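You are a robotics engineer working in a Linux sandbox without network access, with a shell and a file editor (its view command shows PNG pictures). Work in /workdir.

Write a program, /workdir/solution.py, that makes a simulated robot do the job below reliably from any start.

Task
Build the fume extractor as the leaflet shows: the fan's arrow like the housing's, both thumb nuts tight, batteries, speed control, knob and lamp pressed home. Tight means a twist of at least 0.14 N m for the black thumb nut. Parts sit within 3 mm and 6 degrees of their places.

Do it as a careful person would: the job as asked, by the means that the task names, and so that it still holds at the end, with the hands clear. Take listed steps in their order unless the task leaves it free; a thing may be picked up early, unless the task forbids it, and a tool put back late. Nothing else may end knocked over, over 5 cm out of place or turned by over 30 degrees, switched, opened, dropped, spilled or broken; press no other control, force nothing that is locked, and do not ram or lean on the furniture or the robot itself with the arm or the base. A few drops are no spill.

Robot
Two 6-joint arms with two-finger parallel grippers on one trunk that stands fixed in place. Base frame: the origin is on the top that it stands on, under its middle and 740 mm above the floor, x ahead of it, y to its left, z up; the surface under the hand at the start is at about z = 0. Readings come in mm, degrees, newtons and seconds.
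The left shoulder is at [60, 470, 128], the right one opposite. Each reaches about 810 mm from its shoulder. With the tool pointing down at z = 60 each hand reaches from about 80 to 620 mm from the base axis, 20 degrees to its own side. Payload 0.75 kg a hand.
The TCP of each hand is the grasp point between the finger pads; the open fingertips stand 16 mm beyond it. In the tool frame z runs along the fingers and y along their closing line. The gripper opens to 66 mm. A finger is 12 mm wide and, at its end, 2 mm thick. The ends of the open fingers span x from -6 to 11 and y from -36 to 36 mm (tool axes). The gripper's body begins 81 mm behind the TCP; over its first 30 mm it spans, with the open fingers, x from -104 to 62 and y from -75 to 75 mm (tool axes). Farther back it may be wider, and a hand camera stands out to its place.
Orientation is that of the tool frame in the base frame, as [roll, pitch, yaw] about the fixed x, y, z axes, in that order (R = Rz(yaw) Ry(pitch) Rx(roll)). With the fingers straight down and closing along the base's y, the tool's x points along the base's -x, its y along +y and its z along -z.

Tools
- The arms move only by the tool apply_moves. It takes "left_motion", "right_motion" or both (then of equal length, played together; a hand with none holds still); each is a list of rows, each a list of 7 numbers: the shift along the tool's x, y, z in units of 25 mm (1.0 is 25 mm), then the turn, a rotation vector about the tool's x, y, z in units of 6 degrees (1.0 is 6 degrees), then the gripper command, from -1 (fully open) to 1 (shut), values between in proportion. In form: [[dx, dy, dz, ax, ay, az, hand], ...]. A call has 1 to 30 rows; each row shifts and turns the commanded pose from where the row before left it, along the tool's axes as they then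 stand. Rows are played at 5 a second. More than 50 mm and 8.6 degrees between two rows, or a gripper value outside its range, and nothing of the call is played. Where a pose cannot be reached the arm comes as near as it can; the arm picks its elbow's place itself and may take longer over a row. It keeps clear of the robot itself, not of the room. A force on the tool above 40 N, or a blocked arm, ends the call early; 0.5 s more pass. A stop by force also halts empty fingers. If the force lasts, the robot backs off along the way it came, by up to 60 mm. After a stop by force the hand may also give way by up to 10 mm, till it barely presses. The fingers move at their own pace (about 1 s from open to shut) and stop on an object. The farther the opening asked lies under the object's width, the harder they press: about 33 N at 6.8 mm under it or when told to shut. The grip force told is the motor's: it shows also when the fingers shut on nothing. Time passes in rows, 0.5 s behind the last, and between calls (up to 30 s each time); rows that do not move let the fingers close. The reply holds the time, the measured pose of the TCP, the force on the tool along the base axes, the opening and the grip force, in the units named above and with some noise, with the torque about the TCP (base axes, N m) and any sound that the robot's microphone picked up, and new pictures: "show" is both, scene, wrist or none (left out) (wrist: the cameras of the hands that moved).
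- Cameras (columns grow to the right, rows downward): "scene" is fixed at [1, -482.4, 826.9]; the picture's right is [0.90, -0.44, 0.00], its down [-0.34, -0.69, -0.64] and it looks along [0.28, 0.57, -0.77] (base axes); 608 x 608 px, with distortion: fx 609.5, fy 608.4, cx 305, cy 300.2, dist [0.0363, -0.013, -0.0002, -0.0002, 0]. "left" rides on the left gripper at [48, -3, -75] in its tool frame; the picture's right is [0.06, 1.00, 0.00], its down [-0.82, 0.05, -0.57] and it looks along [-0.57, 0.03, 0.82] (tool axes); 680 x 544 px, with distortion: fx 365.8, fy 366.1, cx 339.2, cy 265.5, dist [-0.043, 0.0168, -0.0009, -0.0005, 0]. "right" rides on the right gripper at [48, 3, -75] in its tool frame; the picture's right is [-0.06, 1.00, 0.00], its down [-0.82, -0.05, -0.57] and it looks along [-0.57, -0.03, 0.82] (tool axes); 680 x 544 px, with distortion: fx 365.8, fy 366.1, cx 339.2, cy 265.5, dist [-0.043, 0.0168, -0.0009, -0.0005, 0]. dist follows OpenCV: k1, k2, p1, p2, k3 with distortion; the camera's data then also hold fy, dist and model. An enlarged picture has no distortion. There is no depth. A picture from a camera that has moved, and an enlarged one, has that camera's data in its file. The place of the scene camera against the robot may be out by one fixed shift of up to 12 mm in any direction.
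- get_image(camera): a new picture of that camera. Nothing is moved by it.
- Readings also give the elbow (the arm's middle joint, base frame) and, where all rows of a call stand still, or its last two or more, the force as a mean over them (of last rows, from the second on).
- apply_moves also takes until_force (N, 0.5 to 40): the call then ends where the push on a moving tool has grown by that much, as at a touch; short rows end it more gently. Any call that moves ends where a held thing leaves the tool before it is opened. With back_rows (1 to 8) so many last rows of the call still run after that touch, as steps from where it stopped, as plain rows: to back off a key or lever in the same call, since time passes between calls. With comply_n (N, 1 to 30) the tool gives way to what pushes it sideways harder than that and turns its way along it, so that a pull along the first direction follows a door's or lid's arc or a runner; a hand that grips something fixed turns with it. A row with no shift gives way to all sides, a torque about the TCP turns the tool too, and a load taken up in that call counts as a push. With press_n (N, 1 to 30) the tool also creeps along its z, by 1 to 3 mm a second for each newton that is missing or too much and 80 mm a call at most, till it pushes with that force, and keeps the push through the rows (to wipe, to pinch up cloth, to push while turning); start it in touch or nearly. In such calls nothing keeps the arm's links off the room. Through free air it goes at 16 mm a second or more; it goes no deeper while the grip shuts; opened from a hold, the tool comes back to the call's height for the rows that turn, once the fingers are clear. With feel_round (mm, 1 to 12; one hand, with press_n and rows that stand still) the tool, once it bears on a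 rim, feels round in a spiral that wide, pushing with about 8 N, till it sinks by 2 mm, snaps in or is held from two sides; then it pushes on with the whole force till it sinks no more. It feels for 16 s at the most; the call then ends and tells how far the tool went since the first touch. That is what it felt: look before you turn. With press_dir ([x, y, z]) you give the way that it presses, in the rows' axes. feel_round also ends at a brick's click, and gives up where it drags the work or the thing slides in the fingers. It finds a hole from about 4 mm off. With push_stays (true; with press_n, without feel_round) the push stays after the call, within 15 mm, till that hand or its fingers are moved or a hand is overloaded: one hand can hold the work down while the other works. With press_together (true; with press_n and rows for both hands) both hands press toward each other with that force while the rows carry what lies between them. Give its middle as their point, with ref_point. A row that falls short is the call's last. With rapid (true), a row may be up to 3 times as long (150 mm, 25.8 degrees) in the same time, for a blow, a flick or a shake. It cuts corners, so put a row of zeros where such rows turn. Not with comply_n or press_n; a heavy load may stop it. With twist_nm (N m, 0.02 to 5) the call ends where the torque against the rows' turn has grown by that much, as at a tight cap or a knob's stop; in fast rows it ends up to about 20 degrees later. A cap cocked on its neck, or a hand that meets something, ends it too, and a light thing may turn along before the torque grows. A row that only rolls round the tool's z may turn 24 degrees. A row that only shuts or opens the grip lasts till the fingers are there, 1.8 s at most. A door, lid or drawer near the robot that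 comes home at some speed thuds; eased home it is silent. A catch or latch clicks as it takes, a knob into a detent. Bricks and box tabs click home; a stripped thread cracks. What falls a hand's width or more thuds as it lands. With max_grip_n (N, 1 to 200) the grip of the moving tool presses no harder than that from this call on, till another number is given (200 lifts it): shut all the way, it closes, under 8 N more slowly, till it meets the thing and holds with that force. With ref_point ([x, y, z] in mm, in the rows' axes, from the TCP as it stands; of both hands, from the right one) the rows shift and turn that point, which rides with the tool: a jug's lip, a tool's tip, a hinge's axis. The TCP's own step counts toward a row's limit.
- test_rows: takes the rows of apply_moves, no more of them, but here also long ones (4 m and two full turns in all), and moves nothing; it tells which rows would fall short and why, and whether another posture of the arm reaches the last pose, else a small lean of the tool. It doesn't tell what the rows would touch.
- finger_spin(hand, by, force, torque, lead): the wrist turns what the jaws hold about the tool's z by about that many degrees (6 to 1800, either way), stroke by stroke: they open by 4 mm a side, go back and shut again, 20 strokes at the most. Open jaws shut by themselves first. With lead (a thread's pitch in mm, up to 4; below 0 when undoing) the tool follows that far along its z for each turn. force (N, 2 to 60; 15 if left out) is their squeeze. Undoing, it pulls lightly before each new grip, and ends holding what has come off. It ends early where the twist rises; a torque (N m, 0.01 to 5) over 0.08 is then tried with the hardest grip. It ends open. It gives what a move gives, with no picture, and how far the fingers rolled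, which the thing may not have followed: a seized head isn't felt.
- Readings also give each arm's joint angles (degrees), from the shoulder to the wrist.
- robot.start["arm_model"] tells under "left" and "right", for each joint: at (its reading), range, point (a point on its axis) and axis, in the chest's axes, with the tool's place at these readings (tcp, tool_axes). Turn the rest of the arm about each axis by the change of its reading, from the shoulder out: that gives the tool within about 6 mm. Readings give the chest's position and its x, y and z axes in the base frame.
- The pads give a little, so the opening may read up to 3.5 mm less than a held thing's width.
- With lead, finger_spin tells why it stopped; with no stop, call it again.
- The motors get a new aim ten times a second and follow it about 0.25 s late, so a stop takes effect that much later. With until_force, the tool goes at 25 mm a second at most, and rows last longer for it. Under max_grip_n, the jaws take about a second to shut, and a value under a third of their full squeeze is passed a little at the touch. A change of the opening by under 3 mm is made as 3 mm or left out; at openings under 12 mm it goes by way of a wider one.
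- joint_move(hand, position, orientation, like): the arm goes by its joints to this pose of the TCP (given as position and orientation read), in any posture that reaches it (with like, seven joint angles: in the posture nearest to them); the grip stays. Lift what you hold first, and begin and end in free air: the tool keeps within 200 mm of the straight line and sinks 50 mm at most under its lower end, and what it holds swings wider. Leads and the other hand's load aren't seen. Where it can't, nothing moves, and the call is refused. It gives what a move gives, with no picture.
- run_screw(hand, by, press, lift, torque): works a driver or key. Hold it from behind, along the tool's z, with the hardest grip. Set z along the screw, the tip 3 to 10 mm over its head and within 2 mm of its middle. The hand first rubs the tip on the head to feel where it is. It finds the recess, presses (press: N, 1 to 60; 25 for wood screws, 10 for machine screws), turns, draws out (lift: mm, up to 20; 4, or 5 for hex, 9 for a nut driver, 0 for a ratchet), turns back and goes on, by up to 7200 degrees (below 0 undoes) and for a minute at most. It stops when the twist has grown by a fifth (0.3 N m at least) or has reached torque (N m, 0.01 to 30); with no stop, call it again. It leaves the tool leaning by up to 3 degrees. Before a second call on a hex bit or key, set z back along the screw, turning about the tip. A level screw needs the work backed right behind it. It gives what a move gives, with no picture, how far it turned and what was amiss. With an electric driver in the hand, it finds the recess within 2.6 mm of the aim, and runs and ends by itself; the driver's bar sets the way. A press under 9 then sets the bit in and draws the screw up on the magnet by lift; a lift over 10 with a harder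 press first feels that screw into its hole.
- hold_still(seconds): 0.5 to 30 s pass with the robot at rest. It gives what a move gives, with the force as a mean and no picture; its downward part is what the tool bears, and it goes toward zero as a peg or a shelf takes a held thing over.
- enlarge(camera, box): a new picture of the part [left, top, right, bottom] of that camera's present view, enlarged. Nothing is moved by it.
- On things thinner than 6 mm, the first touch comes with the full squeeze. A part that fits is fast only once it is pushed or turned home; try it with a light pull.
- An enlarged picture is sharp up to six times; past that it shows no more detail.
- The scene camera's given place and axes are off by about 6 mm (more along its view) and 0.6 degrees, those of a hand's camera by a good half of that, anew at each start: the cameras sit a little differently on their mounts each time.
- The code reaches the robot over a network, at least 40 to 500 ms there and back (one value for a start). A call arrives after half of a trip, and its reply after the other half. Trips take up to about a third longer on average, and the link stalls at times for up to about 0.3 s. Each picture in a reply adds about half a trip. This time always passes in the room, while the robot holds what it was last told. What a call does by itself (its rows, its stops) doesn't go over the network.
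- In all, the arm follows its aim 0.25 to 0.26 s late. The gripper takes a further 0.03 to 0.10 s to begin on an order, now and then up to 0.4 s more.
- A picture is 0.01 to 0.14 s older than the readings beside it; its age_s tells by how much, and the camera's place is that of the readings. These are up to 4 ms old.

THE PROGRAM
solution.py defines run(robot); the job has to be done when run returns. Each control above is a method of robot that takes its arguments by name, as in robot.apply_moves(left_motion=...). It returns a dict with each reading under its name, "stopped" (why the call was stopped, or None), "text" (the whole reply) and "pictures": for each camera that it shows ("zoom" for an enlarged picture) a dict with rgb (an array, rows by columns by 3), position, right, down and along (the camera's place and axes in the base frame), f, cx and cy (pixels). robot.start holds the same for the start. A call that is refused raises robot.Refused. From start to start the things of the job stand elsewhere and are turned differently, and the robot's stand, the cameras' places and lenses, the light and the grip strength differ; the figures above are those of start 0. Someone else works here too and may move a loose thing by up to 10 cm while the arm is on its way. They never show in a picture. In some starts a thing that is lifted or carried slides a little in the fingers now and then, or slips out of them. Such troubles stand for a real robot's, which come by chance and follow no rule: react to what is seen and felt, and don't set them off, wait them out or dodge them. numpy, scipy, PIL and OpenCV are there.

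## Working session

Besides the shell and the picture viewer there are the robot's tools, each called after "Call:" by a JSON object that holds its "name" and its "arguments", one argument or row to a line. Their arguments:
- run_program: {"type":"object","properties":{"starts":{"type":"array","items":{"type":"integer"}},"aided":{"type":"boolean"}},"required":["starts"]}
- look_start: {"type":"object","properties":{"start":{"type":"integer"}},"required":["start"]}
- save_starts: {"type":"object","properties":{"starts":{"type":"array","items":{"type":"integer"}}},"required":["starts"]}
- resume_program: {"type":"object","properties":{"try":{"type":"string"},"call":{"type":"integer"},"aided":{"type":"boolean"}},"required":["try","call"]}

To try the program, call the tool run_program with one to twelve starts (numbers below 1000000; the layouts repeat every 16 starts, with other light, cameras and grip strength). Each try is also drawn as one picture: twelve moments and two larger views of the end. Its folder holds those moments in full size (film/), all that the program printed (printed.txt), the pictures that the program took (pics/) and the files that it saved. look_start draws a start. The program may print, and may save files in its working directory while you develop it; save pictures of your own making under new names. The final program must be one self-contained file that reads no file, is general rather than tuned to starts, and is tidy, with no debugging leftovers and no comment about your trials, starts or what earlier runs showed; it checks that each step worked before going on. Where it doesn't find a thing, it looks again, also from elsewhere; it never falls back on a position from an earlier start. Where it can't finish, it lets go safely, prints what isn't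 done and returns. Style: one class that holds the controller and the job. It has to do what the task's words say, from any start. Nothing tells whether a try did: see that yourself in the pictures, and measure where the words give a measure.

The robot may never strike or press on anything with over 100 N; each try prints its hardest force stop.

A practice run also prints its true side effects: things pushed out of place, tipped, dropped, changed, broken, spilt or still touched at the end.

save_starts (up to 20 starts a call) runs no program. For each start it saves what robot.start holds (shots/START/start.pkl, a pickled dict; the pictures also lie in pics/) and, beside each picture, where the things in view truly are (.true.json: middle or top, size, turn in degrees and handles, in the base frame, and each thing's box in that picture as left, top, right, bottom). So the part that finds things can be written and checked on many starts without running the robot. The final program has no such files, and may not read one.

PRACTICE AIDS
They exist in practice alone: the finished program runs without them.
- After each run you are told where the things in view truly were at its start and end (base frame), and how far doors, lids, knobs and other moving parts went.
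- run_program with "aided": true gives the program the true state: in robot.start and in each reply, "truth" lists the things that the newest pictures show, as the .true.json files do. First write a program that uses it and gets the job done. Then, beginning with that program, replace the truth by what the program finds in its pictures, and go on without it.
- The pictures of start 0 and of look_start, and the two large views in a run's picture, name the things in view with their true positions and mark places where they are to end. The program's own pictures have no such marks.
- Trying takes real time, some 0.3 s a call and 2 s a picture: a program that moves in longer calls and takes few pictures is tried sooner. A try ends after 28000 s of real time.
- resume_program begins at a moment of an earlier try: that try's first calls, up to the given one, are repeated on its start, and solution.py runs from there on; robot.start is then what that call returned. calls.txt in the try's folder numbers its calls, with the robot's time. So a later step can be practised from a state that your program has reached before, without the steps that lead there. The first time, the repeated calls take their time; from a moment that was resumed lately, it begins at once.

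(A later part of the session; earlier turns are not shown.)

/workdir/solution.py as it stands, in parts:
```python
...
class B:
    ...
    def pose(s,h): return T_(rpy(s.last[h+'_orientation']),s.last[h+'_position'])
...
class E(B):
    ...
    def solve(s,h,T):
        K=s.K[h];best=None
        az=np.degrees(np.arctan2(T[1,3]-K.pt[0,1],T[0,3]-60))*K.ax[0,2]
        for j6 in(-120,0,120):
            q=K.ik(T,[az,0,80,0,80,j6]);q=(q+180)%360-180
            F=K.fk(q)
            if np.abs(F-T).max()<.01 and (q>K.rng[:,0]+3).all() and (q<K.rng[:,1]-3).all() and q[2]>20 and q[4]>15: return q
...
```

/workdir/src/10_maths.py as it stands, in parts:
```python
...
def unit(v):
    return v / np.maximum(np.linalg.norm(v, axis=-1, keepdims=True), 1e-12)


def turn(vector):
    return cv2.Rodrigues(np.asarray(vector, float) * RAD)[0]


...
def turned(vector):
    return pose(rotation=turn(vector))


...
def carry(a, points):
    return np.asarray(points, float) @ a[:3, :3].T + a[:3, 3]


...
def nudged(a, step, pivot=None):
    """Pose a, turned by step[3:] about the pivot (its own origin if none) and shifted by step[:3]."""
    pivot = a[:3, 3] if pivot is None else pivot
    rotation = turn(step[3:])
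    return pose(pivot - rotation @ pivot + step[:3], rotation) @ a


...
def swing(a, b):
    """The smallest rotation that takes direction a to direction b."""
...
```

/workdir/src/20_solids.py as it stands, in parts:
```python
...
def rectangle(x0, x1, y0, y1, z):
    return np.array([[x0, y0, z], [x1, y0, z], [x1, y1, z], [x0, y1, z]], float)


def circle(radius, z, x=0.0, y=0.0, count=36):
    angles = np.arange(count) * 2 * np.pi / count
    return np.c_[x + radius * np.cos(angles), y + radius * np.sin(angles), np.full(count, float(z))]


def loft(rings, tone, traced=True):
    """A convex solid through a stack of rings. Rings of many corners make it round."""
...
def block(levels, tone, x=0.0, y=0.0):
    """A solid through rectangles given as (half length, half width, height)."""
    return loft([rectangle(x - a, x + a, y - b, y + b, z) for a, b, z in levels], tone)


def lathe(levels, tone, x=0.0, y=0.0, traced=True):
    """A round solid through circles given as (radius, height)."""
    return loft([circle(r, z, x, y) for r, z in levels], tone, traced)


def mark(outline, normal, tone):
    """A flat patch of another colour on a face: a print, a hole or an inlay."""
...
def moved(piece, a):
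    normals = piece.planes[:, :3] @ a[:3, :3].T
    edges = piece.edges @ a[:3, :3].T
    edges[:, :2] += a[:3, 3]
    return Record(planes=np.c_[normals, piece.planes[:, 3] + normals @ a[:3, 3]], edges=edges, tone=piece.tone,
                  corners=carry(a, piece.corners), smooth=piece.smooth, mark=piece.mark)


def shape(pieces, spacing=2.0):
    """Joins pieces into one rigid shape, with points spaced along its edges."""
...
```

```bash
cd /workdir; cat > src/30_models.py <<'E'
# ---------------------------------------------------------------- the things of the job
# The site frame has its origin on the table under the middle of the duct, and its y along the duct.
# A part's frame has its origin in the middle of its foot, and the site's axes once the part is fitted.

BOARD = Record(x0=-135.0, x1=144.0, y0=-380.0, y1=400.0, top=8.0)
FLOOR, WALL_TOP, LID_TOP, SHELF_TOP, STUD_TOP, STUD_X, SHELF_X = 14.0, 94.0, 114.0, 18.0, 126.0, 44.5, -78.0
SLOTS = [(55, 4), (38, 8), (19, 16), (-1, 12), (-28, 25), (-55, 4)]
HOLDERS = [(-55, 152, 25), (-55, 210, 12), (-55, 262, 16), (-55, 310, 8), (-55, 355, 4), (60, 355, 4)]
PAD = np.array([4.0, 0.0, 11.0])


def arrow(length, where):
    """A yellow arrow that points along -y, printed on the xy plane of the given pose."""
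    shaft = rectangle(-0.115, 0.115, -0.07, 0.5, 0)
    head = np.array([[-0.29, -0.07, 0], [0.29, -0.07, 0], [0, -0.5, 0]])
    return [mark(carry(where, outline * length), where[:3, 2], "yellow") for outline in (shaft, head)]


def pocket(y, half_x, half_y, top):
    walls = []
    for side, (near, half) in enumerate([(half_x, half_y), (half_y, half_x)] * 2):
        rings = [rectangle(near + lead, near + 3.3, -half - 3.3, half + 3.3, z)
                 for lead, z in ((0, SHELF_TOP), (0, top - 1.5), (3, top))]
        walls.append(moved(loft(rings, "housing"), pose((SHELF_X, y, 0), turn(Z * 90 * side))))
    return walls


def site_pieces():
    """The work board with its holders, and the housing that sits on it."""
    top = BOARD.top
    pieces = [box(BOARD.x0, BOARD.x1, BOARD.y0, BOARD.y1, 0, top, "board"),
              mark(rectangle(-128.6, -115.5, -348.7, -276.3, top), Z, "yellow"),
              box(-114, -105.3, -35, 35, top, 15, "black"), box(51.5, 60.1, -35, 35, top, 15, "black"),
              lathe([(9, top), (9, 20)], "black", -23, -280),
              box(-40.6, 40.6, -62, 62, top, FLOOR, "housing"), box(-105, -51, -88, 88, top, SHELF_TOP, "housing"),
              lathe([(8, SHELF_TOP), (8, 30)], "steel", SHELF_X, -70), mark(circle(2.9, 30, SHELF_X, -70), Z, "black"),
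              *pocket(72, 19.3, 10.3, 39.7), *pocket(30, 19.3, 10.3, 39.7), *pocket(-22, 13.3, 15.3, 27.7),
              *arrow(47.5, pose((-51, -0.5, 69.5), turn(-90 * Y)))]
    pieces += [box(x - 44.4, x + 44.4, y - t / 2 - 4.3, y + t / 2 + 4.3, top, 25.4, "black") for x, y, t in HOLDERS]
    pieces += [box(25.5, 74.5, y - 15.5, y + 15.5, top, 19.4, "black") for y in (-155, -220)]
    ends = [62] + [y + side * (t / 2 + 0.3) for y, t in SLOTS for side in (1, -1)] + [-62]
    for side in (-1, 1):
        pieces += [box(-10, 40, side * 62.1, side * 71, top, 15, "black"),
                   box(side * 40.6, side * 51, -62, 62, top, WALL_TOP, "housing"),
                   lathe([(2.5, WALL_TOP), (2.5, STUD_TOP - 1), (1.5, STUD_TOP)], "steel", side * STUD_X)]
        pieces += [loft([rectangle(side * 35.5, side * 40.6, low + lead, high - lead, z)
                         for lead, z in ((0, FLOOR), (0, WALL_TOP - 2), (1.5, WALL_TOP))], "housing")
                   for high, low in zip(ends[::2], ends[1::2])]
        x = SHELF_X + 8 * side
        pieces += [mark(rectangle(x - 2.1, x + 2.1, y - 3.2, y + 3.2, SHELF_TOP), Z, "yellow") for y in (72, 30)]
    return pieces


SITE = shape(site_pieces())
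TABLE = shape([box(-900, 900, -900, 900, -20, 0, "table", False)])
FIXED = [(SITE, np.eye(4)), (TABLE, np.eye(4))]


def finger_section(z, opening):
    """A finger's extent along the tool's x and y at a height z of the tool frame."""
    levels = [-60, -50, -36, 15.5]
    return (np.interp(z, levels, [-29, -29, -22, -1]), np.interp(z, levels, [29, 29, 19, 10]),
            opening / 2 + np.interp(z, [-60, 15.5], [6, -0.5]), opening / 2 + np.interp(z, levels, [28, 26, 23, 1.5]))


def finger_shape(opening):
    """What the fingers hide from the hand's camera."""
    def ring(z, side):
        x0, x1, y0, y1 = finger_section(z, opening)
        return rectangle(x0 - 1, x1 + 1, side * (y0 - 1.2), side * (y1 + 1), z + 0.7)
    return shape([loft([ring(a, side), ring(b, side)], "black", False)
                  for side in (-1, 1) for a, b in ((-75, -50), (-50, -36), (-36, 15.5))])


def gripper_points(opening):
    """Points on the gripper in the tool frame, each with the class of the margin that it needs."""
    def grid(x0, x1, y0, y1, z, spacing):
        xs, ys = (np.linspace(a, b, 2 + int(abs(b - a) / spacing)) for a, b in ((x0, x1), (y0, y1)))
        return [(x, y, z) for x in xs for y in ys if x in (x0, x1) or y in (y0, y1) or spacing > 10]
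    tips, fingers, body = [], [], []
    for group, heights, spacing in ((tips, (15.5, 11, 6, 0), 4), (fingers, (-8, -16, -25, -36, -48, -60), 9)):
        for z, side in itertools.product(heights, (-1, 1)):
            x0, x1, y0, y1 = finger_section(z, opening)
            group += grid(x0, x1, side * y0, side * y1, z, spacing)
    for x0, x1, half, heights in ((-20, 20, 76, (-75, -103)), (30, 62, 10, (-72, -95)), (-107, -30, 23, (-92, -135)),
                                  (-37, 25, 37, (-135, -170, -205, -235))):
        for z in heights:
            body += grid(x0, x1, -half, half, z, 22)
    return np.array(tips + fingers + body), np.repeat([0, 1, 2], [len(tips), len(fingers), len(body)])


def spins(step, axis=Z):
    return [turned(axis * angle) for angle in range(0, 360, step)]


def pinch(point, axis, width, pad=PAD):
    """All grasps of a point with the fingers closing along an axis: (tool pose in the part's frame, width)."""
    tools = [pose(point, swing(Y, side * axis) @ turn(Y * angle)) @ pose(-pad)
             for side in (1, -1) for angle in np.arange(0, 360, 7.5)]
    return [(tool, width) for tool in tools]


def kind(name, pieces, tone, grasps, twins, rests, entry, **more):
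    """A sort of part. Twins are turns that leave it as it was, rests the ways it can lie, and entry is the
    height above its seat at which it first meets its guides."""
    form = shape(pieces, 1.5)
    middle = (form.low + form.high) / 2
    tools, widths = (np.array(column) for column in zip(*grasps))
    return Record(name=name, form=form, middle=middle, tone=tone, tools=tools, widths=widths, entry=entry,
                  twins=np.array(twins), rests=[turned(rest) for rest in rests], round=len(twins) > 4,
                  radius=np.linalg.norm(form.high - middle), **more)


def plate(name, thickness, tone, medium=None):
    half, tab = thickness / 2, min(thickness, 8)
    pieces = [box(-40, 40, -half, half, 0, 80, tone), box(-11, 11, -tab / 2, tab / 2, 80, 94, tone)]
    if medium:
        face = rectangle(-34, 34, 6, 74, 0)[:, [0, 2, 1]]
        pieces += [mark(face + side * half * Y, side * Y, medium) for side in (-1, 1)]
    return kind(name, pieces, tone, pinch((0, 0, 87.5), Y, tab) + pinch((0, 0, 88), X, 22), spins(180),
                [0 * X, 90 * X], WALL_TOP - FLOOR)


def fan_kind():
    pieces = [box(-40, 40, -12.5, 12.5, 0, 80, "black"), *arrow(20, pose((0, 0, 80)))]
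    for side, radius, tone in ((1, 37.3, "black"), (-1, 37.3, "black"), (1, 15, "black"), (-1, 12, "yellow")):
        centre = [0, side * (12.5 + 0.05 * (radius < 20)), 40]
        pieces.append(mark(circle(radius, 0)[:, [0, 2, 1]] + centre, side * Y, tone))
    places = [(0, 0, 70), (0, 0, 10), (30, 0, 40), (-30, 0, 40), (25, 0, 65), (-25, 0, 65), (25, 0, 15), (-25, 0, 15)]
    return kind("fan", pieces, "black", [grasp for place in places for grasp in pinch(place, Y, 25)], spins(360),
                [0 * X, 90 * X, -90 * X, 90 * Y, -90 * Y, 180 * Y], WALL_TOP - FLOOR)


FAN = fan_kind()
FLEECE = plate("fleece filter", 8, "white")
PLEATED = plate("pleated filter", 16, "blue", "black")
CARBON = plate("carbon filter", 12, "red", "black")
GRILLE = plate("grille", 4, "steel")
LID = kind("lid", [box(-51, 51, -62, 62, 0, 20, "orange"),
                   block([(6.8, 38.8, 34), (6.8, 38.8, 42), (5, 37, 44)], "black"),
                   *[box(-6.6, 6.6, side * 27.6, side * 36.5, 20, 34, "black") for side in (-1, 1)],
                   *[mark(circle(2.9, 20, side * STUD_X), Z, "black") for side in (-1, 1)]],
           "orange", pinch((0, 0, 38.5), X, 14), spins(180), [0 * X], STUD_TOP - WALL_TOP)
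NUT = kind("thumb nut", [lathe([(10.7, 0), (10.7, 12)], "black")], "black",
           pinch((0, 0, 7), Y, 21.5, pad=np.array([2.0, 0, 11])) + pinch((0, 0, 6), Z, 12),
           [spin @ flip for flip in (np.eye(4), pose(12 * Z, turn(180 * Y))) for spin in spins(15)],
           [0 * X, 90 * Y], STUD_TOP - LID_TOP)
BATTERY = kind("battery", [block([(18, 9, 0), (19, 10, 1), (19, 10, 62.3)], "yellow"),
                           box(-19, 19, -10, 10, 62.3, 70, "black")], "yellow",
               pinch((0, 0, 48), X, 38) + pinch((0, 0, 22), X, 38) + pinch((0, 0, 59), Y, 20), spins(180),
               [0 * X, 90 * X, 90 * Y, 180 * X], 39.7 - SHELF_TOP)
CONTROL = kind("speed control", [block([(12, 14, 0), (13, 15, 1), (13, 15, 26)], "white"),
                                 lathe([(4.8, 26), (4.8, 29.7)], "steel"),
                                 lathe([(3, 29.7), (3, 40.3), (2.3, 41)], "steel")], "white",
               pinch((0, 0, 19), Y, 30) + pinch((0, 0, 19), X, 26), spins(180), [0 * X, 90 * Y, 90 * X],
               27.7 - SHELF_TOP)
LAMP = kind("lamp", [lathe([(1.9, 0), (2.5, 0.6), (2.5, 12)], "steel"),
                     lathe([(6.2, 12), (7.1, 13), (7.1, 38)], "black"),
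                     lathe([(8.3, 38), (9, 38.7), (9, 51.5), (6.4, 54)], "green")], "green",
            pinch((0, 0, 27), Y, 14.2) + pinch((0, 0, 45), Y, 18), spins(15), [86 * Y, 180 * Y], 30 - SHELF_TOP)
KNOB = kind("knob", [lathe([(9.7, 0), (9.7, 15), (9, 16)], "red"), mark(circle(8.9, 16), Z, "white")], "red",
            pinch((0, 0, 9), Y, 19.5), spins(15), [0 * X, 90 * Y, 180 * Y], 11.0)

STEPS = [(FAN, (0, -28, FLOOR)), (FLEECE, (0, 38, FLOOR)), (PLEATED, (0, 19, FLOOR)), (CARBON, (0, -1, FLOOR)),
         (GRILLE, (0, 55, FLOOR)), (GRILLE, (0, -55, FLOOR)), (LID, (0, 0, WALL_TOP)),
         (NUT, (STUD_X, 0, LID_TOP)), (NUT, (-STUD_X, 0, LID_TOP)),
         (BATTERY, (SHELF_X, 30, SHELF_TOP)), (BATTERY, (SHELF_X, 72, SHELF_TOP)),
         (LAMP, (SHELF_X, -70, SHELF_TOP)), (CONTROL, (SHELF_X, -22, SHELF_TOP)), (KNOB, (SHELF_X, -22, 48))]


E
cat > src/50_arm.py <<'E'
# ---------------------------------------------------------------- the arm
# Joint vectors have six angles. At zero the arm points straight up; poses are given from the shoulder.

ELBOW, FOREARM, HAND = np.array([59.5, 0.0, 300.0]), 300.0, 199.7
LOWEST, HIGHEST = np.array([-120.0, -85, 25, -150, 18, -169]), np.array([120.0, 66, 165, 150, 122, 169])


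def about(axis, angles):
    """Rotations about the x, y or z axis (0, 1 or 2) for an array of angles."""
    result = np.zeros(np.shape(angles) + (3, 3))
    a, b = (axis + 1) % 3, (axis + 2) % 3
    result[..., axis, axis] = 1
    result[..., a, a] = result[..., b, b] = np.cos(angles * RAD)
    result[..., b, a] = np.sin(angles * RAD)
    result[..., a, b] = -result[..., b, a]
    return result


def links(q):
    """The places of the elbow and the wrist, and the tool's pose."""
    upper = about(2, q[..., 0]) @ about(1, q[..., 1])
    lower = upper @ about(1, q[..., 2])
    elbow = upper @ ELBOW
    wrist = elbow + FOREARM * lower[..., 2]
    tool = np.zeros(q.shape[:-1] + (4, 4))
    tool[..., :3, :3] = lower @ about(2, q[..., 3]) @ about(1, q[..., 4]) @ about(2, q[..., 5])
    tool[..., :3, 3], tool[..., 3, 3] = wrist + HAND * tool[..., :3, 2], 1
    return elbow, wrist, tool


def forward(q):
    return links(np.asarray(q, float))[2]


def backward(tool):
    """The joints for tool poses, with the elbow up; out of reach, the arm is stretched toward them."""
    wrist = tool[..., :3, 3] - HAND * tool[..., :3, 2]
    upper, slant = np.linalg.norm(ELBOW), np.arctan2(ELBOW[0], ELBOW[2])
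    bend = np.arccos(np.clip(((wrist ** 2).sum(-1) - upper ** 2 - FOREARM ** 2) / (2 * upper * FOREARM), -1, 1))
    lean = (np.arctan2(np.hypot(wrist[..., 0], wrist[..., 1]), wrist[..., 2])
            - np.arctan2(FOREARM * np.sin(bend), upper + FOREARM * np.cos(bend)))
    heading = np.arctan2(wrist[..., 1], wrist[..., 0])
    rest = np.swapaxes(about(2, heading / RAD) @ about(1, (lean + bend) / RAD), -1, -2) @ tool[..., :3, :3]
    return np.stack([heading, lean - slant, bend + slant, np.arctan2(rest[..., 1, 2], rest[..., 0, 2]),
                     np.arccos(np.clip(rest[..., 2, 2], -1, 1)), np.arctan2(rest[..., 2, 1], -rest[..., 2, 0])],
                    -1) / RAD


def leeway(q):
    """How many degrees the tightest joint has left."""
    return np.minimum(q - LOWEST, HIGHEST - q).min(-1)


def differences(a, b, pivots):
    """The steps that nudge each of the poses b onto the poses a."""
    change = a @ np.linalg.inv(b)
    shifts = np.einsum("nij,nj->ni", change[:, :3, :3], pivots) + change[:, :3, 3] - pivots
    return np.c_[shifts, Rotation.from_matrix(change[:, :3, :3]).as_rotvec() / RAD]


def jacobian(shoulder, q, pivot):
    """The nudge of the tool about a pivot for one degree of each joint."""
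    tools = shoulder @ forward(q + 0.01 * np.eye(6))
    return differences(tools, (shoulder @ forward(q))[None], np.tile(pivot, (6, 1))).T / 0.01


def rows_between(tools, grip):
    """The rows for apply_moves that lead from each tool pose to the next."""
    steps = np.linalg.inv(tools[:-1]) @ tools[1:]
    turns = Rotation.from_matrix(steps[:, :3, :3]).as_rotvec() / RAD
    return np.c_[steps[:, :3, 3] / 25, turns / 6, np.full(len(steps), grip)].tolist()


def paced(path, speed, turning=7.5):
    """Points along a dense joint path, one for each row, at up to speed mm a row and easing in and out."""
    tools = forward(path)
    steps = differences(tools[1:], tools[:-1], tools[:-1, :3, 3])
    need = np.maximum(np.linalg.norm(steps[:, :3], axis=1) / speed, np.linalg.norm(steps[:, 3:], axis=1) / turning)
    need = np.r_[0, np.cumsum(np.maximum(need, np.abs(np.diff(path, axis=0)).max(1) / 9) + 1e-9)]
    count = int(np.ceil(need[-1] + 1.4)) if need[-1] > 1 else 1
    rates = np.minimum(1, np.minimum(np.arange(count) + 1, 0.8 * (count - np.arange(count)) - 0.3) / 1.6)
    marks = np.cumsum(rates) / rates.sum() * need[-1]
    return np.stack([np.interp(marks, need, path[:, joint]) for joint in range(6)], 1)


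# A calibration holds nudges of the shoulder and of the camera's mount, and for each joint the error of its
# reading: a fixed part, a part that follows the load, and the play in the way that it last turned.
CALIBRATION_SPREAD = np.array([[20, 20, 0.6, 0.1, 0.1, 1], [2.5, 2.5, 2.5, 0.35, 0.35, 0.35], [1, 1, 1, 3, 1.5, 3],
                               [0.01, 0.4, 0.4, 0.4, 0.4, 0.01], [0.05, 0.05, 0.05, 0.2, 0.2, 0.1]])
SLACK_SPREAD = np.array([0.04, 0.05, 0.06, 0.12, 0.1, 0.1])


def reading_error(calibration, q, way):
    elbow, wrist, tool = links(q)
    forearm = (wrist - elbow) / FOREARM
    hang = np.cross(Z, tool[..., :3, 2])
    out = np.hypot(forearm[..., 0], forearm[..., 1])
    load = np.stack([0 * out, np.hypot(wrist[..., 0], wrist[..., 1]) / 300 - 1.3, out - 0.9,
                     (hang * forearm).sum(-1), (hang * unit(np.cross(forearm, tool[..., :3, 2]))).sum(-1), 0 * out], -1)
    return calibration[2] + calibration[3] * load + calibration[4] * way


def camera_poses(arm, calibration, q, way):
    return (nudged(arm.rough_shoulder, calibration[0]) @ forward(q + reading_error(calibration, q, way))
            @ nudged(arm.rough_mount, calibration[1]))


def calibrate(arm):
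    """Fits an arm's calibration to all its sightings of the site; what the last one leaves over is slack."""
    q, way, cameras, pivots, whiteners = (np.array([getattr(s, key) for s in arm.sightings])
                                          for key in ("q", "way", "camera", "pivot", "whitener"))

    def misses(calibration):
        steps = differences(cameras, camera_poses(arm, calibration, q, way), pivots)
        return np.einsum("nij,nj->ni", whiteners, steps)

    values = arm.calibration / CALIBRATION_SPREAD
    for _ in range(3):
        now = misses(values * CALIBRATION_SPREAD)
        trust = 1 / np.sqrt(1 + (now ** 2).sum(1, keepdims=True) / 40)
        slopes = np.stack([((now - misses((values + step) * CALIBRATION_SPREAD)) * trust).ravel() / 1e-3
                           for step in 1e-3 * np.eye(values.size).reshape(-1, *values.shape)], 1)
        values = values + np.linalg.solve(slopes.T @ slopes + np.eye(values.size),
                                          slopes.T @ (now * trust).ravel() - values.ravel()).reshape(values.shape)
    arm.calibration = values * CALIBRATION_SPREAD
    arm.shoulder = nudged(arm.rough_shoulder, arm.calibration[0])
    arm.mount = nudged(arm.rough_mount, arm.calibration[1])
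    last = arm.sightings[-1]
    arm.slack = SLACK_SPREAD ** 2 * ((last.whitener @ last.jacobian).T @ misses(arm.calibration)[-1])


E
cat > tools/build.py <<'E'
import glob,sys
def source(last='99',extra=''):
    return ''.join(open(f).read() for f in sorted(glob.glob('/workdir/src/[0-9]*.py')) if f.split('/')[-1][:2]<=last)+extra
if __name__=='__main__':
    open('/workdir/solution.py','w').write(source('99',''.join(open(f).read() for f in sys.argv[1:])))
E
cat > /tmp/t.py <<'E'
import sys,pickle,time;sys.path.insert(0,'/workdir/tools')
from build import source
t=time.time();exec(source('50'));print(time.time()-t)
np.set_printoptions(precision=2,suppress=True,linewidth=200)
L=pickle.load(open('/workdir/runs/006_start7/log.pkl','rb'))
for tag,r,c in L[::9]:
    if 'left_position' not in r: continue
    for h,y in(('left',470),('right',-470)):
        T=pose(r[h+'_position'],Rotation.from_euler('xyz',r[h+'_orientation'],degrees=True).as_matrix())
        q=backward(pose((-60,-y,-128))@T);print(h,q-np.array(r[h+'_joint angles'])[[0,1,3,4,5,6]]*([-1,1,1,-1,1,-1] if h=='left' else 1),np.abs(forward(q)-pose((-60,-y,-128))@T).max().round(6))
print(len(gripper_points(20)[0]),len(SITE.pieces),len(SITE.points))
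for k in (FAN,NUT,LID): print(k.name,k.tools.shape,k.twins.shape)
print(paced(np.linspace([0,0,90,0,90,0],[40,0,90,0,90,0],40),40)[:,0])
E
python3 /tmp/t.py
```

```text
1.968780279159546
left [ 0.02 -0.02  0.11  0.06 -0.07  0.04] 0.0
right [ 0.05  0.01  0.08 -0.01 -0.09  0.06] 0.0
left [ 0.01 -0.03  0.01  0.04 -0.02 -0.08] 0.0
right [ 0.04  0.02  0.   -0.03  0.04  0.09] 0.0
left [-0.05 -0.01  0.03 -0.04 -0.09 -0.09] 0.0
right [-0.01  0.1  -0.07 -0.    0.03  0.04] 0.0
456 55 11530
fan (768, 4, 4) (1, 4, 4)
thumb nut (192, 4, 4) (48, 4, 4)
lid (96, 4, 4) (2, 4, 4)
[ 3.7   9.63 15.56 21.48 27.41 33.33 38.15 40.  ]
```

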